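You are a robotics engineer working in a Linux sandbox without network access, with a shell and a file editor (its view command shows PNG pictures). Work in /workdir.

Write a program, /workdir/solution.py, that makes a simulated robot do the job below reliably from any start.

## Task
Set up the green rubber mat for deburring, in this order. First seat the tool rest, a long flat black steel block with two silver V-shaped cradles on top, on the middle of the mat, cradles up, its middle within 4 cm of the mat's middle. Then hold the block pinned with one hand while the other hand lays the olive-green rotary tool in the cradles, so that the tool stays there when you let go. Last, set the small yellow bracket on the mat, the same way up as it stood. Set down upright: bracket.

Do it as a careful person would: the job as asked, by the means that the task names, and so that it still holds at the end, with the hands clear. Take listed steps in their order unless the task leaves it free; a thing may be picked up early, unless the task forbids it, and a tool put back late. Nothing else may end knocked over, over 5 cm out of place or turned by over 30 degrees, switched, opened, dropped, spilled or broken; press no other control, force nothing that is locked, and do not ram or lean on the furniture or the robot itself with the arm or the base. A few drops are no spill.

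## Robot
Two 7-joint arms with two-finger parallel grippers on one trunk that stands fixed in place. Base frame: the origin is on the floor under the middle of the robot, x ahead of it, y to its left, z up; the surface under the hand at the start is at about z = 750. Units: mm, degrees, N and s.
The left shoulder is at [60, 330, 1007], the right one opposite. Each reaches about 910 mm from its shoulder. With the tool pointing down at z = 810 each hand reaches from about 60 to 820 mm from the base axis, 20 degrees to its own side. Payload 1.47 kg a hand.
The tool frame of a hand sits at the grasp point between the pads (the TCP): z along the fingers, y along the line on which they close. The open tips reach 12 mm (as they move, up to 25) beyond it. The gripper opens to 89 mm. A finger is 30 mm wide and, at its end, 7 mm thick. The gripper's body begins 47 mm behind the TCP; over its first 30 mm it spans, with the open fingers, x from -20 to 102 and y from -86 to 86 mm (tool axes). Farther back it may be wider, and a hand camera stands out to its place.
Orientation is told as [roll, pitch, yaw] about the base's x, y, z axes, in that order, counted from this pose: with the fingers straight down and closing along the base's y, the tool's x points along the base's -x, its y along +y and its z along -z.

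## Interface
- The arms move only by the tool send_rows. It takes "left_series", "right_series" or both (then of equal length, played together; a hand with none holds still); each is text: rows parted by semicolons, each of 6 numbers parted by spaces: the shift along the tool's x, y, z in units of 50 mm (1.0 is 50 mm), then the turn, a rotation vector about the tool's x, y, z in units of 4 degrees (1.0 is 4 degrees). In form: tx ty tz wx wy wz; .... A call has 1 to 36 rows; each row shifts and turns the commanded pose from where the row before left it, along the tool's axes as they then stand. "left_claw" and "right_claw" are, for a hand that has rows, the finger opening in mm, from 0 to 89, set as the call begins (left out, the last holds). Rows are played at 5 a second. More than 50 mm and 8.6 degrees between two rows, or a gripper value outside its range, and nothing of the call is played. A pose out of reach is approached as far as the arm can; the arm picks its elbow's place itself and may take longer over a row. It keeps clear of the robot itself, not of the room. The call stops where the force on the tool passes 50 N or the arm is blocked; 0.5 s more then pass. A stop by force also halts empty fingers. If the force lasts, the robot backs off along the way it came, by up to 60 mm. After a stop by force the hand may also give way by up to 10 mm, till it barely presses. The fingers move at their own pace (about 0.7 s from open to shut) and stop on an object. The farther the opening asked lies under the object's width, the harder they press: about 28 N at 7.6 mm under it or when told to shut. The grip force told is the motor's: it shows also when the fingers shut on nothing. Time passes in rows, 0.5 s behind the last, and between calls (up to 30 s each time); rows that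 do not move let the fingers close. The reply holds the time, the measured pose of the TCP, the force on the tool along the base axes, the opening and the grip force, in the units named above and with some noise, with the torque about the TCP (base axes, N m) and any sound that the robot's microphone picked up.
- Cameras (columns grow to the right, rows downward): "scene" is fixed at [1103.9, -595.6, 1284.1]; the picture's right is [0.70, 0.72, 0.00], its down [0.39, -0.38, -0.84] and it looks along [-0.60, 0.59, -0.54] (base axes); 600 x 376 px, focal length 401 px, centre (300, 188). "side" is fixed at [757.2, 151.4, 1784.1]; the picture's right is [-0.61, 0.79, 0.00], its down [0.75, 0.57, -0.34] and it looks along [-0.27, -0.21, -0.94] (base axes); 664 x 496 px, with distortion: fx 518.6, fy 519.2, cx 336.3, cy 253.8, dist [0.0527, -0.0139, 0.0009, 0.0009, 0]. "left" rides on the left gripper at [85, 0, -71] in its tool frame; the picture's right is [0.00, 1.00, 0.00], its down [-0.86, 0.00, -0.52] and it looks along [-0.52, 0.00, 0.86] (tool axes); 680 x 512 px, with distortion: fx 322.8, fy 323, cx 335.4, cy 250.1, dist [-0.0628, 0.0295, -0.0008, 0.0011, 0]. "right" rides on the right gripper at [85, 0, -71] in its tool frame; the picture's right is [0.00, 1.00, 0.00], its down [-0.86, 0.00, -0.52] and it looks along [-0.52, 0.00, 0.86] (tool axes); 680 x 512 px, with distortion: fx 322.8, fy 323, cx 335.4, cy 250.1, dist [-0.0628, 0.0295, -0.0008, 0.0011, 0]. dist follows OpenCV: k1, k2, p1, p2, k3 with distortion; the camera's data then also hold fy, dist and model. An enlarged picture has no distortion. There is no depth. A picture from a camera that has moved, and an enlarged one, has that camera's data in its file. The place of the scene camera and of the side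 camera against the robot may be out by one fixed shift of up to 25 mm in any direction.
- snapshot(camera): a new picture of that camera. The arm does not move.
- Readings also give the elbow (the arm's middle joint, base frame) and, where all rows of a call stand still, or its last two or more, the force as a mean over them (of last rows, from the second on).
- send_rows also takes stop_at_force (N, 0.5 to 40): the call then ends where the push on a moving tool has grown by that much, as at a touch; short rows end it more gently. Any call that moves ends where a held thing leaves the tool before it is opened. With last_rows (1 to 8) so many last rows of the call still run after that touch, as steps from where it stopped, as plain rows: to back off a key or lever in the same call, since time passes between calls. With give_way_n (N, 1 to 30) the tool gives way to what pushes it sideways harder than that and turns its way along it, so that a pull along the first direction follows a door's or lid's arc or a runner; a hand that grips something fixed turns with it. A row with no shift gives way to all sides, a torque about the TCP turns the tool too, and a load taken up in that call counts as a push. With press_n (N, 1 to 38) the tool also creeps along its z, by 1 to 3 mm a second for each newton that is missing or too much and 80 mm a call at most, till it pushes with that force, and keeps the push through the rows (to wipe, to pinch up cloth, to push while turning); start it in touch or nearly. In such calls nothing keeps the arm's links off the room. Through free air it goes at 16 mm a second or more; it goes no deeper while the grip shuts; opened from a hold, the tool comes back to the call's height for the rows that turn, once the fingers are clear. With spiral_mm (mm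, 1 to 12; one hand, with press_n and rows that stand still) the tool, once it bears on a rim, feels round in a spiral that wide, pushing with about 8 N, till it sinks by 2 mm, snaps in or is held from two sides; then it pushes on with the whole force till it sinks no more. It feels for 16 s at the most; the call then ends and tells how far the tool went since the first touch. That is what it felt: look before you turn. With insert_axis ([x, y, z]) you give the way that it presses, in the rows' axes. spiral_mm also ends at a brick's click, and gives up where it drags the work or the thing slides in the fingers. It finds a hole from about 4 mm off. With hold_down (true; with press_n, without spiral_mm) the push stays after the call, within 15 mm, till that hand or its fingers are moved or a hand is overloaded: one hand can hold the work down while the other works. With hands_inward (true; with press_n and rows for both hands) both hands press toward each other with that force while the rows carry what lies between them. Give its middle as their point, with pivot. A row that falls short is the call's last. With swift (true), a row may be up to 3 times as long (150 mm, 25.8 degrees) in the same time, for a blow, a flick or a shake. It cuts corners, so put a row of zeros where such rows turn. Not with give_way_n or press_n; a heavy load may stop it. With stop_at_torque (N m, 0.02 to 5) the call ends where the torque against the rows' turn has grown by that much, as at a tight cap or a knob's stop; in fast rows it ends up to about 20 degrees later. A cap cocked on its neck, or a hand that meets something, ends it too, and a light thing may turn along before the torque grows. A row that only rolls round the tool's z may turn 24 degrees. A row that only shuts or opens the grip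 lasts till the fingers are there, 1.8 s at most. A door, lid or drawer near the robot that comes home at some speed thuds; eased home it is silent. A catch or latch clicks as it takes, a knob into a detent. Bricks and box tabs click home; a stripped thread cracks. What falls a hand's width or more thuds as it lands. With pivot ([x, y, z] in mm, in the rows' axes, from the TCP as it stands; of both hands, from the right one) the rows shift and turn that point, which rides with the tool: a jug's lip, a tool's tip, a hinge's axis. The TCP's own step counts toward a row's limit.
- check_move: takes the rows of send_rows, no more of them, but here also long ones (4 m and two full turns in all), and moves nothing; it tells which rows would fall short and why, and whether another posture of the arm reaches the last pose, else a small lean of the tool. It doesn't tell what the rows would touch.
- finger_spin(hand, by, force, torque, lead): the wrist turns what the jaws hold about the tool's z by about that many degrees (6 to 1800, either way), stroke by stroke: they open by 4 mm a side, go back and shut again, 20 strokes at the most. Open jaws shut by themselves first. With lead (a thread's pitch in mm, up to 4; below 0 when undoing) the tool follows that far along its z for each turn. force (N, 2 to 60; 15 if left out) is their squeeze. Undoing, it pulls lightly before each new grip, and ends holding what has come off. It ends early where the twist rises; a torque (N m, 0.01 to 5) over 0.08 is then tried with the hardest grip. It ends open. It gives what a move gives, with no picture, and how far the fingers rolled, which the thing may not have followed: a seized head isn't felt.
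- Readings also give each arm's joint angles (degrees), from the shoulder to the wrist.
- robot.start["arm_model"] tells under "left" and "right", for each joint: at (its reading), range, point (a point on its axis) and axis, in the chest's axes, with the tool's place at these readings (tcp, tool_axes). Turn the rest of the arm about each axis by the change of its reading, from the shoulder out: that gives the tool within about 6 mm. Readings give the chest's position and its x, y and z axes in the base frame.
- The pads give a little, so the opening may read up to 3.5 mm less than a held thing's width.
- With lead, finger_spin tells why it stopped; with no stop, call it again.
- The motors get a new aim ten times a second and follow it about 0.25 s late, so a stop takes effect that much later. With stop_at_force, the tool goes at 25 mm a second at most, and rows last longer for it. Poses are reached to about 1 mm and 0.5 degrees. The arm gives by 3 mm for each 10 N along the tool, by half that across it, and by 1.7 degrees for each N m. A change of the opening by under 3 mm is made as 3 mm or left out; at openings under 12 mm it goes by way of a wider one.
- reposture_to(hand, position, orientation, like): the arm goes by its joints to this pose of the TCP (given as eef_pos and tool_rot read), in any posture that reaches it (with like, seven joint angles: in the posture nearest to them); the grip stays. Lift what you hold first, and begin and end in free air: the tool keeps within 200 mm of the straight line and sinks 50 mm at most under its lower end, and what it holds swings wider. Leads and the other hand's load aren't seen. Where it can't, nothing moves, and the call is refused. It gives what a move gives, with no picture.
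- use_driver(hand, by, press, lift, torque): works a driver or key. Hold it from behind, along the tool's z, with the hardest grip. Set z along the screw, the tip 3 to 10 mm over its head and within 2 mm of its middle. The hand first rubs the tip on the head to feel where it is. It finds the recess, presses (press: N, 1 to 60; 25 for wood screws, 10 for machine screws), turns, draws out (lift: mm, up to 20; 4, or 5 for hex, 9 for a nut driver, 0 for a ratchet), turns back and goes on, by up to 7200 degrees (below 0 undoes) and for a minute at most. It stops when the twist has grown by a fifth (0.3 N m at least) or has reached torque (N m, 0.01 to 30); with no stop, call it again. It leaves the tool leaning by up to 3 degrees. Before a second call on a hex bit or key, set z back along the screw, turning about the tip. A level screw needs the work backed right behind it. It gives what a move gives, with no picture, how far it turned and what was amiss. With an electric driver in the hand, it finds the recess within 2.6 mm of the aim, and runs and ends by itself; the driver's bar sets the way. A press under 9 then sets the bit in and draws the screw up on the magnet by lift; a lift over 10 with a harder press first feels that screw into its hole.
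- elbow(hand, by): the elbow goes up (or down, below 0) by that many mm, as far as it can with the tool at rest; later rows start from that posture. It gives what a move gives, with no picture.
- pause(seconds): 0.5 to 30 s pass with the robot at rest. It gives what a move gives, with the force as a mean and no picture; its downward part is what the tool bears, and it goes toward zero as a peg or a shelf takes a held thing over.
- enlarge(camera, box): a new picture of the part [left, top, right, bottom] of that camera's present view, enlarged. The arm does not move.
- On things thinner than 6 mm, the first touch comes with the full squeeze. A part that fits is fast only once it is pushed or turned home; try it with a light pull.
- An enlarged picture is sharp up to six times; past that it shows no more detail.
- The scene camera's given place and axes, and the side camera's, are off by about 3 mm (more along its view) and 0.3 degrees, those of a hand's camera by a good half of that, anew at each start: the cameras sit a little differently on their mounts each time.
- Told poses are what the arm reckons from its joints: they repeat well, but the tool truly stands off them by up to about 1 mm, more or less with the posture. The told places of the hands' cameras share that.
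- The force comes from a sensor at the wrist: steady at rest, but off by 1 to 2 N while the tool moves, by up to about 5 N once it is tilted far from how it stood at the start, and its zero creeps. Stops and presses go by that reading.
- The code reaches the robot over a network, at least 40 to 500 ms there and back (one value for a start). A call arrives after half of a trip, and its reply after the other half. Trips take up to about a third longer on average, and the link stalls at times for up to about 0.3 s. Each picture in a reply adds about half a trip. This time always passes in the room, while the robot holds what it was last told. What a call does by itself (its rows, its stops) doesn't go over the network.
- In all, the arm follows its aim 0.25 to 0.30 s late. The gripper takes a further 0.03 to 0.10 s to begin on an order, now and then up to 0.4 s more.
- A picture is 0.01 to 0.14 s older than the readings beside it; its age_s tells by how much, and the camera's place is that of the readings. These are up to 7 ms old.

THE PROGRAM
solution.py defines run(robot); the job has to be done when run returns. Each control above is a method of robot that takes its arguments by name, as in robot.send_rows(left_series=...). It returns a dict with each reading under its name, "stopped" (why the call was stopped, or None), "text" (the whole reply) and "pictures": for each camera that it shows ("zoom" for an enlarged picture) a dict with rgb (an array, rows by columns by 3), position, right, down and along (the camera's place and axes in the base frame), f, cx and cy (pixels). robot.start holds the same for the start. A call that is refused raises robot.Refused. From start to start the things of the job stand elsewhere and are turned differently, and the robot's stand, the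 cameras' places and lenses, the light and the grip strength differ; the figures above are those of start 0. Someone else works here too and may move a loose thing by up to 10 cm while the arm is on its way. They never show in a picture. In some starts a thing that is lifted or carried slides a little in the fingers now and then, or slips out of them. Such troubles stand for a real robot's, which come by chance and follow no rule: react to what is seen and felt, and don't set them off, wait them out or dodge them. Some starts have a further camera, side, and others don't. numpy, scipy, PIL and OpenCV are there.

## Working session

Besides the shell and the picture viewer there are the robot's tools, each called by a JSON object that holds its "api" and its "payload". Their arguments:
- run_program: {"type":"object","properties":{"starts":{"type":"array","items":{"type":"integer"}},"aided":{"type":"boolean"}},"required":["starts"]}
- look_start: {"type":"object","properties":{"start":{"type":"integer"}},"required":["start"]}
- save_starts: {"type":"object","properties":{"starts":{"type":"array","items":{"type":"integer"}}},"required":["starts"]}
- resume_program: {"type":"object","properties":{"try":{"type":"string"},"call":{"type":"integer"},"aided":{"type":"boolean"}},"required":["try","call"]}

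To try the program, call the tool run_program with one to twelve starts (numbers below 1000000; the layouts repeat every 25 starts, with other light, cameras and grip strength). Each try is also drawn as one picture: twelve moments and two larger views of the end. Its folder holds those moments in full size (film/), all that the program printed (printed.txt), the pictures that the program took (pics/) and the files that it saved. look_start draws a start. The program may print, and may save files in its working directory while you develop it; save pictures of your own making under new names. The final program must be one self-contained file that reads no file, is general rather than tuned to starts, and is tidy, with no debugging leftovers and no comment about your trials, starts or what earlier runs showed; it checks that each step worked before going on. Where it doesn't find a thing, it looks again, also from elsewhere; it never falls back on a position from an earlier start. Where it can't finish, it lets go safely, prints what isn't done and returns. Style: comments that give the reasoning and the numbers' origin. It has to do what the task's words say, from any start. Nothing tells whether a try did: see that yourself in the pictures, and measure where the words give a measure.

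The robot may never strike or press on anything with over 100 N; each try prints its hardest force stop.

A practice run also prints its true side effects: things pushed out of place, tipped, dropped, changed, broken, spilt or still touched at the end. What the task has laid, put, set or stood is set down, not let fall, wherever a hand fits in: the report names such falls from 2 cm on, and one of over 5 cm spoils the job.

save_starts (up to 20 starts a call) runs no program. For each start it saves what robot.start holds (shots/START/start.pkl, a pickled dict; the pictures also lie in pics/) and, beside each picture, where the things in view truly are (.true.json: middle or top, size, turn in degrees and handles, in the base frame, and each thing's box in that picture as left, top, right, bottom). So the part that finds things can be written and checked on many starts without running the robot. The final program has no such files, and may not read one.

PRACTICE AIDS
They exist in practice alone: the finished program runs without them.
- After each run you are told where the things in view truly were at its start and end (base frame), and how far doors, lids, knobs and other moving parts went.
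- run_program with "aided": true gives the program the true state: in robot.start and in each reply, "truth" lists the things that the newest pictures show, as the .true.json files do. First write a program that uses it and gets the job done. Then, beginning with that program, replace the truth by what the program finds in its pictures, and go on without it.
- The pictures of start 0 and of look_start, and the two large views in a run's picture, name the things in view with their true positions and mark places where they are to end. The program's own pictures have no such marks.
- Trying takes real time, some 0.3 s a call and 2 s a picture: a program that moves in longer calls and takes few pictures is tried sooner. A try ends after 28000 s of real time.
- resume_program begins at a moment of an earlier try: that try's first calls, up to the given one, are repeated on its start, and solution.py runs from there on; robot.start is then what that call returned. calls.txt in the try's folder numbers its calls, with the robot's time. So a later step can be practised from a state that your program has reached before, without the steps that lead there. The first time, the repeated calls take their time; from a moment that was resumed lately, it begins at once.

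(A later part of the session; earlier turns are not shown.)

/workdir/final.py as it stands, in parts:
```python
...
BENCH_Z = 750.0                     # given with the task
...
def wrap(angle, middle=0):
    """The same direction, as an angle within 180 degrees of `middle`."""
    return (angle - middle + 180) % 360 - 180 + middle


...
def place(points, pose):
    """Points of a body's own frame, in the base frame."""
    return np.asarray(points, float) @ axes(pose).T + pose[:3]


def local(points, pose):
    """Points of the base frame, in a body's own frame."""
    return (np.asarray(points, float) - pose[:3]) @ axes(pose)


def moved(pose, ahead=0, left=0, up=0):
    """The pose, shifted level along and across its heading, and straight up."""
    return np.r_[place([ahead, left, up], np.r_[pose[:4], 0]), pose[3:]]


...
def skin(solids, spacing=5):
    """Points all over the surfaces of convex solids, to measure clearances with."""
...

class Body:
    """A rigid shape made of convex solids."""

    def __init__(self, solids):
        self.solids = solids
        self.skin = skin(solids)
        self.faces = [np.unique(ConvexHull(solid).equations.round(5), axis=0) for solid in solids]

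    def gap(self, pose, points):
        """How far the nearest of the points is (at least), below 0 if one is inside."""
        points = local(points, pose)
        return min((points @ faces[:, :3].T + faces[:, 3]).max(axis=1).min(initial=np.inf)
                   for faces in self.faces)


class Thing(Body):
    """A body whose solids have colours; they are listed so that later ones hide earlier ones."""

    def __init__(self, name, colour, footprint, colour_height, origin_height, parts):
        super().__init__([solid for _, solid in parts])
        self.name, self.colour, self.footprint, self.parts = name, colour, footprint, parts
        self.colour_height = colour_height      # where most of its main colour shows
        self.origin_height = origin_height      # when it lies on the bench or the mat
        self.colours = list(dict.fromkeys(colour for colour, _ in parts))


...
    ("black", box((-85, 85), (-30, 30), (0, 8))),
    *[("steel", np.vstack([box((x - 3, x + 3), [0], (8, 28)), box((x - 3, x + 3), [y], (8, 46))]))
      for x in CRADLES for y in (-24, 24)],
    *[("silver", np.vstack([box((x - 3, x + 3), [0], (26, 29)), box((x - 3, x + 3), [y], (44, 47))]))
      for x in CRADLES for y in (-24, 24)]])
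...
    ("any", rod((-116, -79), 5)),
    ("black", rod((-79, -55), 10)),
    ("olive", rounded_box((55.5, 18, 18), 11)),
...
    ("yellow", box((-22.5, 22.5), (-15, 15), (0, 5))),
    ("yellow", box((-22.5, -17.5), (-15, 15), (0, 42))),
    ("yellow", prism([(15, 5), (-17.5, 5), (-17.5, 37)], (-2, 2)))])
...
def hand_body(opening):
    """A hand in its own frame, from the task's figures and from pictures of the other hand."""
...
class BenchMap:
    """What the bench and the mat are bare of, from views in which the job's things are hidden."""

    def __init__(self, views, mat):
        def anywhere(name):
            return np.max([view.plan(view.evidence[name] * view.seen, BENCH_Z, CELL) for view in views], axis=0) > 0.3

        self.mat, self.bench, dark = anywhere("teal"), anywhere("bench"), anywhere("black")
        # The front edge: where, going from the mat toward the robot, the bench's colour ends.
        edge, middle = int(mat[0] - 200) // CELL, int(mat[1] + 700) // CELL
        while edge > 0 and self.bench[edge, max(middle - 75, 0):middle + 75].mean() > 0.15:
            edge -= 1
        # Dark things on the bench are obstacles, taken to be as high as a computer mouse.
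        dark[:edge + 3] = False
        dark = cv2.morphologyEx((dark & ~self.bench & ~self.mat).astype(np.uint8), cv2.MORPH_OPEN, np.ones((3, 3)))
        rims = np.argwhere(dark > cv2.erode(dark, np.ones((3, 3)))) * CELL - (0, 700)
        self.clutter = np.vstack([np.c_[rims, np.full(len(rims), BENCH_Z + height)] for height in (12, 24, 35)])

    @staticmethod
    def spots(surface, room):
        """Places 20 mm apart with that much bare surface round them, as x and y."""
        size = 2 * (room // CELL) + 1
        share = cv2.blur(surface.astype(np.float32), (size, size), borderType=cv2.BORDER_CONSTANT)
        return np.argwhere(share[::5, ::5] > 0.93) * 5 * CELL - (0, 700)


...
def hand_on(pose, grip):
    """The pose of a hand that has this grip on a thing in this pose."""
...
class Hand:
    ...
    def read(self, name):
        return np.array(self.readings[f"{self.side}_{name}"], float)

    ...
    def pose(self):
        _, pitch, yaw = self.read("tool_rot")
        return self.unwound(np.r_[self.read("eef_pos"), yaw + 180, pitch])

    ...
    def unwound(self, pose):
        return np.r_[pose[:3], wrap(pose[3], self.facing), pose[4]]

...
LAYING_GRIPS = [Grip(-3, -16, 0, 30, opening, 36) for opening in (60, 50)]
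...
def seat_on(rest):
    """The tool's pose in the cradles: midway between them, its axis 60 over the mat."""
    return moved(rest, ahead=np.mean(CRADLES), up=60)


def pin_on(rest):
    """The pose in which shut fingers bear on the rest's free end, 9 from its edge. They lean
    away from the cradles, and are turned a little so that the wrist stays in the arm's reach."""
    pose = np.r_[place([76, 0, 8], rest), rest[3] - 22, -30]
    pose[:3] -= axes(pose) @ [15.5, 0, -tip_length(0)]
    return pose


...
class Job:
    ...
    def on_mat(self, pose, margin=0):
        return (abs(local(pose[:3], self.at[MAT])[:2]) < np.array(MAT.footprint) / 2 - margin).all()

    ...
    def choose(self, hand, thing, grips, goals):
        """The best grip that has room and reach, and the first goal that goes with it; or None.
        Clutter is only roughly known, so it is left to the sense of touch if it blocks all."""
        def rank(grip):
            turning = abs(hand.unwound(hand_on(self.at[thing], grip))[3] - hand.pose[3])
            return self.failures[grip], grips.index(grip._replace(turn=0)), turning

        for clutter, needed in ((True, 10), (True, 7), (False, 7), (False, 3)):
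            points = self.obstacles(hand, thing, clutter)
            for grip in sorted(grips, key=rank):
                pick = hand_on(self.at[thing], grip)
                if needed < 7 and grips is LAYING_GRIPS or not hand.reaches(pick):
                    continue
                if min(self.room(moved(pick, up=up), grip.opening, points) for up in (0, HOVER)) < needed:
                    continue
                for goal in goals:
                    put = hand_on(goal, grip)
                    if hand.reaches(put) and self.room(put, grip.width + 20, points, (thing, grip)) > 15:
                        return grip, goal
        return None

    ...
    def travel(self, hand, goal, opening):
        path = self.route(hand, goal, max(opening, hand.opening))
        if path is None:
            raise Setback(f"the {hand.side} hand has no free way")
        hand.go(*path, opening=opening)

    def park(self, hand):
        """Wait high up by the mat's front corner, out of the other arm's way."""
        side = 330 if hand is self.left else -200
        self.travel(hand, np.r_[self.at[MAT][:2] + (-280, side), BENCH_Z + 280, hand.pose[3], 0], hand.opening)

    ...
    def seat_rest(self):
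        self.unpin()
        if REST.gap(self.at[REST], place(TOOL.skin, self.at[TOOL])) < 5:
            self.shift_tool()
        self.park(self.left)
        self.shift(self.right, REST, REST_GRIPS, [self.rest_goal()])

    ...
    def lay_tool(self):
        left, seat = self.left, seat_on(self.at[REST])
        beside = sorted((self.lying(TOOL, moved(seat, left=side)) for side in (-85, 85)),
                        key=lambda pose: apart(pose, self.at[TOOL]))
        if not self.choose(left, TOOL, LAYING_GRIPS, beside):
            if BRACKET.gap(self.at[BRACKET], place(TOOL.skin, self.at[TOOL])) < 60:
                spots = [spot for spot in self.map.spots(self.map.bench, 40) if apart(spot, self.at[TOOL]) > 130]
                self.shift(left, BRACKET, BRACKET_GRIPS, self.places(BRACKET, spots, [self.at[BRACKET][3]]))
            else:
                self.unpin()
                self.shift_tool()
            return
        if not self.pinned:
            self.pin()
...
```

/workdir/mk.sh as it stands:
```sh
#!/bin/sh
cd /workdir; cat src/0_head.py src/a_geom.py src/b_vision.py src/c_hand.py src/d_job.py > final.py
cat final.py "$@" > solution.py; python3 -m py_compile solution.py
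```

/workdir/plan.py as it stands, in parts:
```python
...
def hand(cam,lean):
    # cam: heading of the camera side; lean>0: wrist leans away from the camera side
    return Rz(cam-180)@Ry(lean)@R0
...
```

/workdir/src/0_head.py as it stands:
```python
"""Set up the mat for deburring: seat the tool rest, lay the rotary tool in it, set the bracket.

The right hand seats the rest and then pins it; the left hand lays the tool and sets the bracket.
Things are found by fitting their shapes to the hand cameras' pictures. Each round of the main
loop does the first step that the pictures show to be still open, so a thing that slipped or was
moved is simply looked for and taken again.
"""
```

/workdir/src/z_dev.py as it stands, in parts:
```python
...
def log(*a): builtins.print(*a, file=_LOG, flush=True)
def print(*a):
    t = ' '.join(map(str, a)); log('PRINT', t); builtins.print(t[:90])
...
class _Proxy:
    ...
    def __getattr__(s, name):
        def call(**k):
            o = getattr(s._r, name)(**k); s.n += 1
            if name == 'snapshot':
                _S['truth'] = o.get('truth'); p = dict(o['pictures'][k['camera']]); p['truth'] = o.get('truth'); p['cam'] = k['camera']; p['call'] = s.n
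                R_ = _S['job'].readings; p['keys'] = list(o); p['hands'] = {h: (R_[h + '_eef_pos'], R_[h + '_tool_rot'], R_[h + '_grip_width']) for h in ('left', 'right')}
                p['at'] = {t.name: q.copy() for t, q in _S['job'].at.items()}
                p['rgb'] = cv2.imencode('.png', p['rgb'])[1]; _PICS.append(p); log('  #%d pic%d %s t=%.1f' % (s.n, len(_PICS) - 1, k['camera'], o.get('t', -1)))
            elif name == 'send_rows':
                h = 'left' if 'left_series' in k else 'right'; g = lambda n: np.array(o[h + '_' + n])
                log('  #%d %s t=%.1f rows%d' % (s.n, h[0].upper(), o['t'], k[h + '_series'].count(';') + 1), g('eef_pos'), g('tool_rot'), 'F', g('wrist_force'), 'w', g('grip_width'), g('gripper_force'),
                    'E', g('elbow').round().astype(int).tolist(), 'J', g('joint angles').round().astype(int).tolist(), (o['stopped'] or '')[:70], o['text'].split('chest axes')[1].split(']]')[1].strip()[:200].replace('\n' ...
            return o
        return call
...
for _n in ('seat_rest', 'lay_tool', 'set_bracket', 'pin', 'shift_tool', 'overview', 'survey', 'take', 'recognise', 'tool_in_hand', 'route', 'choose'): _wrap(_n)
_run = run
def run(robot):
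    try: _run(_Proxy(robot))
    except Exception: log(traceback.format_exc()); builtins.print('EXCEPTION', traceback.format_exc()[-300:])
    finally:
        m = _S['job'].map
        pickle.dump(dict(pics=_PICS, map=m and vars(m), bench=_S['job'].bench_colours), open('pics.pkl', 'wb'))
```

```bash
cd /workdir; python3 - <<'E'
s=open('src/a_geom.py').read()
i=s.index('class Body');j=s.index('class Thing')
s=s[:i]+'''class Body:
    """A rigid shape made of convex solids."""

    directions = np.array([d / np.linalg.norm(d) for d in product(range(-2, 3), repeat=3) if np.gcd.reduce(d) == 1])

    def __init__(self, solids):
        self.solids = solids
        self.skin = skin(solids)
        self.extents = [(solid @ self.directions.T).max(axis=0) for solid in solids]

    def gap(self, pose, points):
        """How far off the nearest of the points is; below 0 if one is inside. A point is at least
        as far from a solid as it lies beyond the solid's extent in any one direction."""
        spans = local(points, pose) @ self.directions.T
        return min((spans - extent).max(axis=1).min(initial=np.inf) for extent in self.extents)


'''+s[j:]
open('src/a_geom.py','w').write(s)
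s=open('src/d_job.py').read()
s=s.replace("for side in (-85, 85))","for side in (-100, 100))")
s=s.replace("if BRACKET.gap(self.at[BRACKET], place(TOOL.skin, self.at[TOOL])) < 60:","if self.gap(BRACKET, TOOL) < 50 or self.on_mat(self.at[BRACKET]):")
s=s.replace("if REST.gap(self.at[REST], place(TOOL.skin, self.at[TOOL])) < 5:","if self.gap(REST, TOOL) < 5:")
s=s.replace('''    @staticmethod
    def room(''','''    def gap(self, thing, other):
        return thing.gap(self.at[thing], place(other.skin, self.at[other]))

    @staticmethod
    def room(''')
s=s.replace('''            turning = abs(hand.unwound(hand_on(self.at[thing], grip))[3] - hand.pose[3])
            return self.failures[grip], grips.index(grip._replace(turn=0)), turning''','''            pick, put = (wrap(pose[3] + grip.turn, hand.facing) for pose in (self.at[thing], goals[0]))
            return self.failures[grip], grips.index(grip._replace(turn=0)), abs(pick - hand.pose[3]) + 2 * abs(put - pick)''')
s=s.replace('''        self.travel(hand, np.r_[self.at[MAT][:2] + (-280, side), BENCH_Z + 280, hand.pose[3], 0], hand.opening)''','''        heading = np.clip(hand.pose[3], hand.facing - 90, hand.facing + 90)
        self.travel(hand, np.r_[self.at[MAT][:2] + (-280, side), BENCH_Z + 280, heading, 0], hand.opening)''')
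open('src/d_job.py','w').write(s)
s=open('src/z_dev.py').read()
s=s.replace("(o['stopped'] or '')[:70], o['text'].split('chest axes')[1].split(']]')[1].strip()[:200].replace('\\n', ' ') if 'chest axes' in o['text'] else '')","'TOUCH' if 'as much as' in (o['stopped'] or '') and 'arm' not in o['stopped'] else o['text'].split('chest axes')[1].split(']]')[1].strip()[:200].replace('\\n', ' '))")
s=s.replace("_run = run\n","_run = run\n_adv = Job.advance\ndef _a(self):\n    _S['n'] = _S.get('n', 0) + 1\n    if _S['n'] > 18: raise RuntimeError('too many rounds')\n    return _adv(self)\nJob.advance = _a\n")
open('src/z_dev.py','w').write(s)
E
sh mk.sh src/z_dev.py; python3 -c "
from final import *
import time
r=np.array([695,-78,752,-68,0.]);seat=seat_on(r);g=LAYING_GRIPS[0]
P=place(skin(hand_body(0).solids),pin_on(r))
for side in(-85,-100,100):
  b=moved(seat,left=side);b[2]=770.5;t=time.time()
  print(side,[round(Job.room(hand_on(b,g),o,place(REST.skin,r),(TOOL,g))) for o in(56,36)],round(Job.room(hand_on(b,g),56,P,(TOOL,g))),time.time()-t)
"
```

```text
-85 [7, 11] 32 0.07275962829589844
-100 [16, 21] 41 0.028409242630004883
100 [16, 21] 64 0.015022993087768555
```

```bash
cd /workdir; python3 - <<'E'
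s=open('src/a_geom.py').read()
i=s.index('    def gap(self');j=s.index('class Thing')
s=s[:i]+'''    def gap(self, pose, points, limit=25):
        """How far off the nearest of the points is, up to `limit`; below 0 if one is inside. A point
        is at least as far from a solid as it lies beyond the solid's extent in any one direction."""
        points = local(points, pose)
        for solid, extent in zip(self.solids, self.extents):
            near = points[((points > solid.min(axis=0) - max(limit, 0)) & (points < solid.max(axis=0) + max(limit, 0))).all(axis=1)]
            limit = (near @ self.directions.T - extent).max(axis=1).min(initial=limit)
        return limit


'''+s[j:]
open('src/a_geom.py','w').write(s)
s=open('src/d_job.py').read()
s=s.replace("for side in (-100, 100))","for side in (-105, 105))").replace("(thing, grip)) > 15:","(thing, grip)) > 12:")
s=s.replace("place(other.skin, self.at[other]))","place(other.skin, self.at[other]), 100)")
open('src/d_job.py','w').write(s)
E
sh mk.sh src/z_dev.py; python3 -c "
from final import *
import time
r=np.array([695,-78,752,-68,0.]);seat=seat_on(r);g=LAYING_GRIPS[0];hand_body(56)
for side in(-85,-105,105):
  b=moved(seat,left=side);b[2]=770.5;t=time.time()
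  print(side,round(Job.room(hand_on(b,g),56,place(REST.skin,r),(TOOL,g))),time.time()-t)
"
cat > rep.sh <<'E'
#!/bin/sh
# brief report of runs: rep.sh 011
for d in /workdir/runs/$1_*; do echo "== $d $(grep -c . $d/log.txt) $(grep -oE 't=[0-9.]+' $d/log.txt | tail -1)"; grep -E "PRINT|Error|None|SHIFT_TOOL|TAKE" $d/log.txt | cut -c1-${2:-150} | sed -e 's/ TAKE //' | tr '\n' ';' ; echo; done
E
```

```text
-85 7 0.001379251480102539
-105 19 0.001027822494506836
105 19 0.0010128021240234375
```

{"api": "run_program", "payload": {"starts": [127,107,120], "aided": true}}

```text
start 127: the program ran to its end; ended at 158 s after 89 calls; force stops 0; side effects: none; picture: runs/011_start127/film.png
truly, at the start (base frame, mm): iron rest middle [472.0, -92.0, 774.0], turned -5.0 degrees; green craft mat middle [695.0, -78.0, 751.0], turned -90.0 degrees; rotary tool middle [458.0, 40.0, 769.0], turned -90.0 degrees; iron rest top [472.0, -92.0, 778.0], turned -5.0 degrees; rough bracket middle [465.0, 93.0, 771.0], turned 19.0 degrees; rotary tool power switch middle [464.0, 40.0, 793.0], turned to -7.0 degrees (shut -7.0, open 7.0); grinding stone middle [364.0, 40.0, 767.0], turned to 0.0 degrees (shut 0.0, open 360.0); computer mouse middle [515.0, -428.0, 765.0], turned -96.0 degrees; filament tube middle [706.0, -494.0, 1097.0]; desk printer print head middle [687.0, -654.0, 924.0], slid to 0.0 (shut 0.0, open 140.0); feeder tube middle [855.0, -435.0, 1129.0]; laptop lid middle [540.0, 520.0, 774.0], turned to -0.0 degrees (shut 0.0, open 115.0); belt tension knob middle [455.0, -687.0, 800.0], turned to 0.0 degrees (shut 0.0, open 360.0)
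truly, at the end (base frame, mm): iron rest middle [696.0, -78.0, 776.0], turned -158.0 degrees; green craft mat middle [696.0, -78.0, 751.0], turned -90.0 degrees; rotary tool middle [689.0, -61.0, 812.0], turned -158.0 degrees; iron rest top [696.0, -78.0, 780.0], turned -158.0 degrees; rough bracket middle [580.0, 120.0, 773.0], turned 20.0 degrees; grinding stone middle [654.0, 26.0, 810.0], turned to 0.0 degrees (shut 0.0, open 360.0); rotary tool power switch middle [691.0, -67.0, 835.0], turned to -7.0 degrees (shut -7.0, open 7.0); computer mouse middle [515.0, -428.0, 765.0], turned -96.0 degrees; filament tube middle [706.0, -494.0, 1097.0]
truly, parts that move: rotary tool power switch turns from -7 (shut) to 7 (open) degrees: -7 at the start, -7 to -7 on the way, -7 at the end; grinding stone turns from 0 (shut) to 360 (open) degrees: 0 at the start, 0 to 0 on the way, 0 at the end; desk printer print head slides from 0 (shut) to 140 (open) mm: 0 at the start, 0 to 0 on the way, 0 at the end; laptop lid turns from 0 (shut) to 115 (open) degrees: -0 at the start, -0 to -0 on the way, -0 at the end; belt tension knob turns from 0 (shut) to 360 (open) degrees: 0 at the start, 0 to 0 on the way, 0 at the end; green organiser box left clip turns from 0 (shut) to 80 (open) degrees: 0 at the start, 0 to 0 on the way, 0 at the end; blue spring clamp jaw turns from 0 (shut) to 38 (open) degrees: -0 at the start, -0 to -0 on the way, -0 at the end; green organiser box lid turns from 0 (shut) to 110 (open) degrees: -0 at the start, -0 to -0 on the way, -0 at the end
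Done: the rest is seated, the tool lies in its cradles and the bracket stands on the mat.

start 107: the program ran to its end; ended at 149 s after 83 calls; force stops 0; side effects: none; picture: runs/011_start107/film.png
truly, at the start (base frame, mm): iron rest middle [307.0, -275.0, 774.0], turned -4.0 degrees; green craft mat middle [545.0, -78.0, 751.0], turned -90.0 degrees; rotary tool middle [308.0, 40.0, 769.0], turned -90.0 degrees; iron rest top [307.0, -275.0, 778.0], turned -4.0 degrees; rough bracket middle [260.0, 111.0, 771.0], turned -167.0 degrees; filament tube middle [556.0, -494.0, 1097.0]; rotary tool power switch middle [314.0, 40.0, 793.0], turned to -7.0 degrees (shut -7.0, open 7.0); computer mouse middle [365.0, -428.0, 765.0], turned -96.0 degrees; feeder tube middle [705.0, -435.0, 1129.0]; grinding stone middle [214.0, 40.0, 767.0], turned to 0.0 degrees (shut 0.0, open 360.0)
truly, at the end (base frame, mm): iron rest middle [551.0, -80.0, 776.0], turned -158.0 degrees; green craft mat middle [546.0, -78.0, 751.0], turned -90.0 degrees; rotary tool middle [544.0, -62.0, 812.0], turned -158.0 degrees; iron rest top [551.0, -80.0, 780.0], turned -158.0 degrees; rough bracket middle [421.0, 121.0, 773.0], turned -167.0 degrees; grinding stone middle [508.0, 25.0, 810.0], turned to 0.0 degrees (shut 0.0, open 360.0); rotary tool power switch middle [546.0, -68.0, 835.0], turned to -7.0 degrees (shut -7.0, open 7.0); computer mouse middle [365.0, -428.0, 765.0], turned -96.0 degrees; filament tube middle [556.0, -494.0, 1097.0]
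truly, parts that move: rotary tool power switch turns from -7 (shut) to 7 (open) degrees: -7 at the start, -7 to -7 on the way, -7 at the end; grinding stone turns from 0 (shut) to 360 (open) degrees: 0 at the start, 0 to 0 on the way, 0 at the end; laptop lid turns from 0 (shut) to 115 (open) degrees: -0 at the start, -0 to -0 on the way, -0 at the end; belt tension knob turns from 0 (shut) to 360 (open) degrees: 0 at the start, 0 to 0 on the way, 0 at the end; green organiser box left clip turns from 0 (shut) to 80 (open) degrees: 0 at the start, 0 to 0 on the way, 0 at the end; blue spring clamp jaw turns from 0 (shut) to 38 (open) degrees: -0 at the start, -0 to -0 on the way, -0 at the end; green organiser box lid turns from 0 (shut) to 110 (open) degrees: -0 at the start, -0 to -0 on the way, -0 at the end
Done: the rest is seated, the tool lies in its cradles and the bracket stands on the mat.

start 120: the program ran to its end; ended at 153 s after 96 calls; force stops 0; side effects: none; picture: runs/011_start120/film.png
truly, at the start (base frame, mm): iron rest middle [479.0, -124.0, 774.0], turned -3.0 degrees; green craft mat middle [745.0, -78.0, 751.0], turned -90.0 degrees; rotary tool middle [508.0, 40.0, 769.0], turned -90.0 degrees; iron rest top [479.0, -124.0, 778.0], turned -3.0 degrees; rough bracket middle [530.0, 185.0, 771.0], turned -175.0 degrees; rotary tool power switch middle [514.0, 40.0, 793.0], turned to -7.0 degrees (shut -7.0, open 7.0); grinding stone middle [414.0, 40.0, 767.0], turned to 0.0 degrees (shut 0.0, open 360.0); computer mouse middle [565.0, -428.0, 765.0], turned -96.0 degrees
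truly, at the end (base frame, mm): iron rest middle [720.0, -78.0, 776.0], turned -156.0 degrees; green craft mat middle [746.0, -78.0, 751.0], turned -90.0 degrees; rotary tool middle [712.0, -61.0, 812.0], turned -156.0 degrees; iron rest top [720.0, -78.0, 780.0], turned -156.0 degrees; rough bracket middle [619.0, 120.0, 773.0], turned -176.0 degrees; grinding stone middle [674.0, 25.0, 810.0], turned to 0.3 degrees (shut 0.0, open 360.0); rotary tool power switch middle [715.0, -66.0, 835.0], turned to -7.0 degrees (shut -7.0, open 7.0); computer mouse middle [565.0, -428.0, 765.0], turned -96.0 degrees; filament tube middle [756.0, -494.0, 1097.0]
truly, parts that move: rotary tool power switch turns from -7 (shut) to 7 (open) degrees: -7 at the start, -7 to -7 on the way, -7 at the end; grinding stone turns from 0 (shut) to 360 (open) degrees: 0 at the start, 0 to 0.3 on the way, 0.3 at the end; laptop lid turns from 0 (shut) to 115 (open) degrees: -0 at the start, -0 to -0 on the way, -0 at the end; green organiser box left clip turns from 0 (shut) to 80 (open) degrees: 0 at the start, 0 to 0 on the way, 0 at the end; green organiser box right clip turns from 0 (shut) to 80 (open) degrees: 0 at the start, 0 to 0 on the way, 0 at the end; blue spring clamp jaw turns from 0 (shut) to 38 (open) degrees: -0 at the start, -0 to -0 on the way, -0 at the end; green organiser box lid turns from 0 (shut) to 110 (open) degrees: -0 at the start, -0 to -0 on the way, -0 at the end
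Setback: stopped in row 20 (right hand): the held thing left the tool; the commanded pose 
Setback: the right hand fell short of its aim
Setback: the right hand fell short of its aim
Done: the rest is seated, the tool lies in its cradles and the bracket stands on the mat.
```

```bash
cd /workdir && ls && wc -l src/*.py && cat mk.sh rep.sh && ls runs | tail -20
```

```text
__pycache__
c1.py
c2.py
c3.py
c4.py
c5.py
c6.py
c7.py
c8.py
dev.py
ex1.py
ex2.py
ex3.py
ex4.py
ex5.py
final.py
g.py
lib0.py
lib1.py
mk.sh
montage.py
pics
plan.py
rep.sh
res.pkl
runs
shots
solution.py
src
start0
stats.py
tools_truth.py
tri.py
v
    7 src/0_head.py
  158 src/a_geom.py
  193 src/b_vision.py
  142 src/c_hand.py
  497 src/d_job.py
   65 src/z_dev.py
 1062 total
#!/bin/sh
cd /workdir; cat src/0_head.py src/a_geom.py src/b_vision.py src/c_hand.py src/d_job.py > final.py
cat final.py "$@" > solution.py; python3 -m py_compile solution.py
#!/bin/sh
# brief report of runs: rep.sh 011
for d in /workdir/runs/$1_*; do echo "== $d $(grep -c . $d/log.txt) $(grep -oE 't=[0-9.]+' $d/log.txt | tail -1)"; grep -E "PRINT|Error|None|SHIFT_TOOL|TAKE" $d/log.txt | cut -c1-${2:-150} | sed -e 's/ TAKE //' | tr '\n' ';' ; echo; done
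003_start11
004_start11
005_start11
006_start0
007_start0
007_start1
008_start0
008_start12
008_start21
008_start4
009_start100
009_start102
010_start102
011_start107
011_start120
011_start127
```

```bash
cd /workdir && cat src/0_head.py src/a_geom.py src/b_vision.py
```

```text
"""Set up the mat for deburring: seat the tool rest, lay the rotary tool in it, set the bracket.

The right hand seats the rest and then pins it; the left hand lays the tool and sets the bracket.
Things are found by fitting their shapes to the hand cameras' pictures. Each round of the main
loop does the first step that the pictures show to be still open, so a thing that slipped or was
moved is simply looked for and taken again.
"""
from collections import Counter, namedtuple
from functools import lru_cache
from itertools import product

import cv2
import numpy as np
from scipy.optimize import minimize
from scipy.spatial import ConvexHull
from scipy.spatial.transform import Rotation

# ---------------------------------------------------------------------------------- geometry
# Lengths are in mm, angles in degrees. A pose, of a thing or of a hand, is the array
# [x, y, z, heading, tilt]: its own x axis points along `heading` and rises by `tilt`.
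# A hand's own frame has x toward its camera and z from the fingertips to the wrist.

BENCH_Z = 750.0                     # given with the task
MAT_Z = 752.0                       # the mat is 2 mm thick
TOOL_AXES = np.diag([1, -1, -1])    # from a hand's own frame to the robot's tool frame


def wrap(angle, middle=0):
    """The same direction, as an angle within 180 degrees of `middle`."""
    return (angle - middle + 180) % 360 - 180 + middle


def axes(pose):
    heading, tilt = np.radians(pose[3:5])
    ch, sh, ct, st = np.cos(heading), np.sin(heading), np.cos(tilt), np.sin(tilt)
    return np.array([[ch * ct, -sh, -ch * st], [sh * ct, ch, -sh * st], [st, 0, ct]])


def place(points, pose):
    """Points of a body's own frame, in the base frame."""
    return np.asarray(points, float) @ axes(pose).T + pose[:3]


def local(points, pose):
    """Points of the base frame, in a body's own frame."""
    return (np.asarray(points, float) - pose[:3]) @ axes(pose)


def moved(pose, ahead=0, left=0, up=0):
    """The pose, shifted level along and across its heading, and straight up."""
    return np.r_[place([ahead, left, up], np.r_[pose[:4], 0]), pose[3:]]


def box(x, y, z):
    return np.array(list(product(x, y, z)), float)


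def prism(profile, y):
    """A convex outline in the x-z plane, drawn out along y."""
    return np.array([(x, side, z) for x, z in profile for side in y], float)


def rounded_box(half_sizes, radius):
    angles = np.radians(np.arange(0, 91, 22.5))
    octant = [(np.cos(a) * np.cos(b), np.sin(a) * np.cos(b), np.sin(b)) for a in angles for b in angles]
    corner = np.array(half_sizes) - radius + radius * np.unique(np.round(octant, 6), axis=0)
    return np.vstack([corner * signs for signs in product((-1, 1), repeat=3)])


def rod(x, radius):
    """A cylinder round the x axis."""
    angles = np.radians(np.arange(0, 360, 30))
    return np.array([(end, radius * np.cos(a), radius * np.sin(a)) for end in x for a in angles])


def skin(solids, spacing=5):
    """Points all over the surfaces of convex solids, to measure clearances with."""
    points = []
    for solid in solids:
        for a, b, c in solid[ConvexHull(solid).simplices]:
            n = int(max(np.linalg.norm([a - b, b - c, c - a], axis=1)) / spacing) + 1
            i, j = np.tril_indices(n + 1)
            points.append(a + (np.outer(i, b - a) + np.outer(j, c - b)) / n)
    points = np.vstack(points)
    return points[np.unique(np.round(points / spacing), axis=0, return_index=True)[1]]


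class Body:
    """A rigid shape made of convex solids."""

    directions = np.array([d / np.linalg.norm(d) for d in product(range(-2, 3), repeat=3) if np.gcd.reduce(d) == 1])

    def __init__(self, solids):
        self.solids = solids
        self.skin = skin(solids)
        self.extents = [(solid @ self.directions.T).max(axis=0) for solid in solids]

    def gap(self, pose, points, limit=25):
        """How far off the nearest of the points is, up to `limit`; below 0 if one is inside. A point
        is at least as far from a solid as it lies beyond the solid's extent in any one direction."""
        points = local(points, pose)
        for solid, extent in zip(self.solids, self.extents):
            near = points[((points > solid.min(axis=0) - max(limit, 0)) & (points < solid.max(axis=0) + max(limit, 0))).all(axis=1)]
            limit = (near @ self.directions.T - extent).max(axis=1).min(initial=limit)
        return limit


class Thing(Body):
    """A body whose solids have colours; they are listed so that later ones hide earlier ones."""

    def __init__(self, name, colour, footprint, colour_height, origin_height, parts):
        super().__init__([solid for _, solid in parts])
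        self.name, self.colour, self.footprint, self.parts = name, colour, footprint, parts
        self.colour_height = colour_height      # where most of its main colour shows
        self.origin_height = origin_height      # when it lies on the bench or the mat
        self.colours = list(dict.fromkeys(colour for colour, _ in parts))


# The sizes below were measured in close pictures from the hand cameras.

MAT = Thing("mat", "teal", (370, 500), 2, 0, [("teal", box((-185, 185), (-250, 250), (0, 2)))])

# The rest: a 170 x 60 x 8 plate; x points to its long free end. Each cradle is 6 thick and
# 50 wide, and its V runs from 28 high in the notch to 48 at the tips.
CRADLES = (-50, 35)
REST = Thing("tool rest", "black", (170, 60), 10, 0, [
    ("black", box((-85, 85), (-30, 30), (0, 8))),
    *[("steel", np.vstack([box((x - 3, x + 3), [0], (8, 28)), box((x - 3, x + 3), [y], (8, 46))]))
      for x in CRADLES for y in (-24, 24)],
    *[("silver", np.vstack([box((x - 3, x + 3), [0], (26, 29)), box((x - 3, x + 3), [y], (44, 47))]))
      for x in CRADLES for y in (-24, 24)]])

# The rotary tool: the origin is the middle of its 110 x 36 x 36 body, x points to its rear.
# Collar, spindle and stone stand out in front; the rocker switch is on top.
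TOOL = Thing("rotary tool", "olive", (110, 36), 22, 18.5, [
    ("any", rod((-116, -79), 5)),
    ("black", rod((-79, -55), 10)),
    ("olive", rounded_box((55.5, 18, 18), 11)),
    ("switch", box((-20, 9), (-10, 10), (17, 24.5)))])

# The bracket: a 45 x 30 foot, a 42 high upright at -x, and a thin gusset between the two.
BRACKET = Thing("bracket", "yellow", (45, 30), 15, 0, [
    ("yellow", box((-22.5, 22.5), (-15, 15), (0, 5))),
    ("yellow", box((-22.5, -17.5), (-15, 15), (0, 42))),
    ("yellow", prism([(15, 5), (-17.5, 5), (-17.5, 37)], (-2, 2)))])


def tip_length(opening):
    """How far the fingertips reach beyond the TCP; measured by touching the bench."""
    return np.interp(opening, [0, 30, 45, 60, 75, 89], [24, 24.6, 23.1, 20.8, 16.7, 12])


@lru_cache(maxsize=None)
def hand_body(opening):
    """A hand in its own frame, from the task's figures and from pictures of the other hand."""
    inner, tip = opening / 2, -tip_length(opening)
    pad = np.vstack([box((-15.5, 15.5), (inner, inner + 7), [tip]),
                     box((-15.5, 15.5), (inner, inner + 13), (tip + 8, tip + 44))])
    link = np.vstack([box((-12, 12), (inner + 4, inner + 14), [tip + 36]),
                      box((-12, 12), (inner * 0.7 + 5, inner * 0.8 + 52), (48, 70))])
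    housing = np.vstack([box((-25, 25), (-52, 52), [45]), box((-37, 37), (-52, 52), (80, 155))])
    plug = box((-56, -30), (-18, 18), (80, 120))
    camera = box((35, 108), (-18, 18), (66, 125))
    wrist = box((-40, 40), (-40, 40), (155, 290))
    return Body([pad, pad * (1, -1, 1), link, link * (1, -1, 1), housing, plug, camera, wrist])


# ------------------------------------------------------------------------------------ vision

LEVEL = [0, 1, 3]       # the parts of a pose that are open for a thing on a level surface
CELL = 4                # of the map of the bench


def ramp(value, no, yes):
    """Evidence that runs from -1 where `value` is at `no` to +1 where it is at `yes`."""
    return np.clip(2 * (value - no) / (yes - no) - 1, -1, 1)


def every(*evidence):
    return np.minimum.reduce(evidence)


def log_colours(rgb):
    """Redness, blueness and brightness as logarithms, which a shadow or a tint only shifts."""
    red, green, blue = cv2.split(np.log(cv2.GaussianBlur(rgb.astype(np.float32), (0, 0), 0.9) + 4))
    return np.dstack([red - green, blue - green, green])


class View:
    """One picture, freed of distortion, as maps of evidence for each colour of the job."""

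    def __init__(self, picture):
        lens = np.array([[picture["f"], 0, picture["cx"]],
                         [0, picture.get("fy", picture["f"]), picture["cy"]], [0, 0, 1]])
        rgb, dist = picture["rgb"], np.array(picture.get("dist", np.zeros(5)), float)
        self.eye = np.array(picture["position"], float)
        self.matrix = lens @ np.array([picture[k] for k in ("right", "down", "along")])
        self.colours = log_colours(cv2.undistort(rgb, lens, dist))
        self.seen = (cv2.undistort(np.full(rgb.shape[:2], 255, np.uint8), lens, dist) > 250).astype(np.uint8)
        self.evidence = {}

    def pixels(self, points):
        """Where points show; those not clearly in front of the lens are left out."""
        rays = (points - self.eye) @ self.matrix.T
        rays = rays[rays[:, 2] > 10]
        return rays[:, :2] / rays[:, 2:]

    def paint(self, canvas, points, value, corner=(0, 0)):
        """Fill the outline of a convex solid, to a sixteenth of a pixel."""
        pixels = self.pixels(points) - corner
        if len(pixels) > 2:
            cv2.fillConvexPoly(canvas, cv2.convexHull(np.round(pixels * 16).astype(np.int32)), value, shift=4)

    def draw(self, thing, pose, shape, corner=(0, 0)):
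        """For each pixel, which of the thing's colours should show there, counted from 1."""
        labels = np.zeros(shape, np.uint8)
        for colour, solid in thing.parts:
            self.paint(labels, place(solid, pose), thing.colours.index(colour) + 1, corner)
        return labels

    def outline(self, body, pose, margin):
        mask = np.zeros_like(self.seen)
        for solid in body.solids:
            self.paint(mask, place(solid, pose), 1)
        return cv2.dilate(mask, np.ones((2 * margin + 1,) * 2, np.uint8))

    def hide(self, body, pose, margin):
        """What this body covers counts neither for nor against anything."""
        self.seen[self.outline(body, pose, margin) > 0] = 0

    def plan(self, image, z, cell):
        """An image as a map of the level z: row i, column j is at x = i cells, y = j cells - 700."""
        to_pixel = self.matrix @ np.array([[0, cell, 0], [cell, 0, -700], [0, 0, z]] - np.outer(self.eye, [0, 0, 1]))
        j, i = np.meshgrid(np.arange(1400 // cell, dtype=np.float32), np.arange(1100 // cell, dtype=np.float32))
        u, v, depth = (row[0] * j + row[1] * i + row[2] for row in to_pixel.astype(np.float32))
        depth[depth < 10] = np.nan
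        return cv2.remap(image.astype(np.float32), np.nan_to_num(u / depth, nan=-9),
                         np.nan_to_num(v / depth, nan=-9), cv2.INTER_LINEAR)

    def bench_colour(self):
        """The commonest colour that could be the pale bench: this camera's tint and gain."""
        red, blue, bright = pool = self.colours[self.seen > 0].T
        pool = pool[:, (abs(red - 0.06) < 0.18) & (abs(blue + 0.23) < 0.2) & (bright > np.log(50))]
        colour = np.array([0.06, -0.23, np.log(120)])
        for spread in (0.3, 0.12, 0.06, 0.06):
            near = np.hypot(*(pool[:2].T - colour[:2]).T) < spread
            if near.sum() > 500:
                colour = np.median(pool[:, near], axis=1)
        return colour

    def classify(self, bench):
        """Colours are told against the bench's. Each ramp spans the gap between the values seen
        on the thing and on its nearest neighbour in colour."""
        red, blue, bright = cv2.split((self.colours - bench).astype(np.float32))
        teal = every(ramp(red, -0.17, -0.33), ramp(blue, -0.2, -0.05), ramp(blue + red, 0.1, -0.05))
        olive = every(ramp(blue + red, -0.12, -0.36), ramp(blue, -0.03, -0.17), ramp(red, 0.05, -0.05))
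        yellow = every(ramp(blue, -0.2, -0.55), ramp(red, -0.15, -0.05), ramp(red + blue / 2, 0.1, -0.1))
        plain = -np.maximum.reduce([teal, olive, yellow, ramp(red, 0.2, 0.4)])
        # Steel is bluer than the bench, while a shadow keeps the bench's tint.
        black = every(ramp(bright - 2 * np.clip(blue, 0, 0.2), -0.6, -1.1), plain)
        steel = every(np.maximum(black, ramp(blue, 0.06, 0.16)), plain)
        silver = every(ramp(bright, -1.1, -0.4), steel)
        bare = every(ramp(abs(red), 0.2, 0.12), ramp(blue, -0.2, -0.12), ramp(blue, 0.2, 0.12), -black)
        self.evidence = dict(teal=teal, olive=olive, yellow=yellow, black=black, switch=black,
                             steel=steel, silver=silver, bench=bare, any=np.zeros_like(teal))

    def candidates(self, thing, count):
        """Rough poses: where a level patch of the thing's size and colour has none of it around."""
        cell = 5 if thing is MAT else 2
        plan = self.plan(self.evidence[thing.colour] * self.seen, BENCH_Z + thing.colour_height, cell)
        half = int(np.hypot(*thing.footprint) / 2 + 20) // cell
        y, x = np.meshgrid(*[np.arange(-half, half + 1) * cell] * 2)
        headings, scores = np.arange(0, 180, 10), []
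        for a in np.radians(headings):
            out = np.maximum(abs(x * np.cos(a) + y * np.sin(a)) - thing.footprint[0] / 2,
                             abs(y * np.cos(a) - x * np.sin(a)) - thing.footprint[1] / 2)
            inside, ring = out < 0, (out > 4) & (out < 18)
            scores.append(cv2.filter2D(plan, -1, inside / inside.sum() - 0.6 * ring / ring.sum(),
                                       borderType=cv2.BORDER_CONSTANT))
        best, turn = np.max(scores, axis=0), np.argmax(scores, axis=0)
        for _ in range(count):
            i, j = np.unravel_index(best.argmax(), best.shape)
            if best[i, j] > 0.75:
                yield np.array([i * cell, j * cell - 700, BENCH_Z + thing.origin_height, headings[turn[i, j]], 0.0])
            cv2.circle(best, (int(j), int(i)), half, 0, -1)

    def fit(self, thing, pose, free=LEVEL):
        """Shift the free parts of the pose till the drawn thing covers the most evidence.
        Gives that pose and the evidence covered."""
        pose, score = np.array(pose, float), 0
        for step in (6, 2):     # the second, finer search also frees a first one that stalled
            pixels = self.pixels(place(np.vstack(thing.solids), pose))
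            if len(pixels) == 0:
                break
            margin = 20 + 0.15 * np.ptp(pixels, axis=0).max()
            left, top = np.clip(pixels.min(axis=0) - margin, 0, self.seen.shape[::-1]).astype(int)
            right, bottom = np.clip(pixels.max(axis=0) + margin, 0, self.seen.shape[::-1]).astype(int)
            if right <= left or bottom <= top:
                break
            window = np.s_[top:bottom, left:right]
            maps = [self.evidence[name][window] * self.seen[window] for name in thing.colours]

            def loss(values):
                pose[free] = values
                labels = self.draw(thing, pose, maps[0].shape, (left, top))
                return -sum(float(evidence[labels == k + 1].sum()) for k, evidence in enumerate(maps))

            simplex = pose[free] + np.vstack([np.zeros(len(free)), step * np.eye(len(free))])
            result = minimize(loss, pose[free], method="Nelder-Mead",
                              options=dict(initial_simplex=simplex, xatol=0.15, fatol=np.inf))
            pose[free], score = result.x, -result.fun
        return pose, score

    def rate(self, thing, pose):
        """The share of the thing that is in sight, and the mean evidence (1 at best) for each
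        of its colours and for a `ring` of other colours round it."""
        pixels = np.round(self.pixels(place(thing.skin, pose))).astype(int)
        pixels = pixels[((pixels >= 0) & (pixels < self.seen.shape[::-1])).all(axis=1)]
        rating = {"in sight": self.seen[pixels[:, 1], pixels[:, 0]].sum() / len(thing.skin)}
        labels, seen = self.draw(thing, pose, self.seen.shape), self.seen > 0
        ring = self.outline(thing, pose, 8) > self.outline(thing, pose, 2)
        zones = [(name, labels == k + 1, self.evidence[name]) for k, name in enumerate(thing.colours)]
        for name, zone, evidence in zones + [("ring", ring, -self.evidence[thing.colour])]:
            rating[name] = evidence[zone & seen].sum() / max((zone & seen).sum(), 20)
        return rating

    def shows(self, thing, pose, in_sight):
        """Whether the picture bears the pose out. True poses rate 0.6 to 1 in the main colour and
        the ring; look-alikes fail there, or lack the cradles' silver or the tool's black collar."""
        rating = self.rate(thing, pose)
        return (rating["in sight"] > in_sight and min(rating[thing.colour], rating["ring"]) > 0.4
                and min(rating.get("silver", 0), rating.get("black", 0)) >= 0)


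class BenchMap:
    """What the bench and the mat are bare of, from views in which the job's things are hidden."""

    def __init__(self, views, mat):
        def anywhere(name):
            return np.max([view.plan(view.evidence[name] * view.seen, BENCH_Z, CELL) for view in views], axis=0) > 0.3

        self.mat, self.bench, dark = anywhere("teal"), anywhere("bench"), anywhere("black")
        # The front edge: where, going from the mat toward the robot, the bench's colour ends.
        edge, middle = int(mat[0] - 200) // CELL, int(mat[1] + 700) // CELL
        while edge > 0 and self.bench[edge, max(middle - 75, 0):middle + 75].mean() > 0.15:
            edge -= 1
        # Dark things on the bench are obstacles, taken to be as high as a computer mouse.
        dark[:edge + 3] = False
        dark = cv2.morphologyEx((dark & ~self.bench & ~self.mat).astype(np.uint8), cv2.MORPH_OPEN, np.ones((3, 3)))
        rims = np.argwhere(dark > cv2.erode(dark, np.ones((3, 3)))) * CELL - (0, 700)
        self.clutter = np.vstack([np.c_[rims, np.full(len(rims), BENCH_Z + height)] for height in (12, 24, 35)])

    @staticmethod
    def spots(surface, room):
        """Places 20 mm apart with that much bare surface round them, as x and y."""
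        size = 2 * (room // CELL) + 1
        share = cv2.blur(surface.astype(np.float32), (size, size), borderType=cv2.BORDER_CONSTANT)
        return np.argwhere(share[::5, ::5] > 0.93) * 5 * CELL - (0, 700)
```

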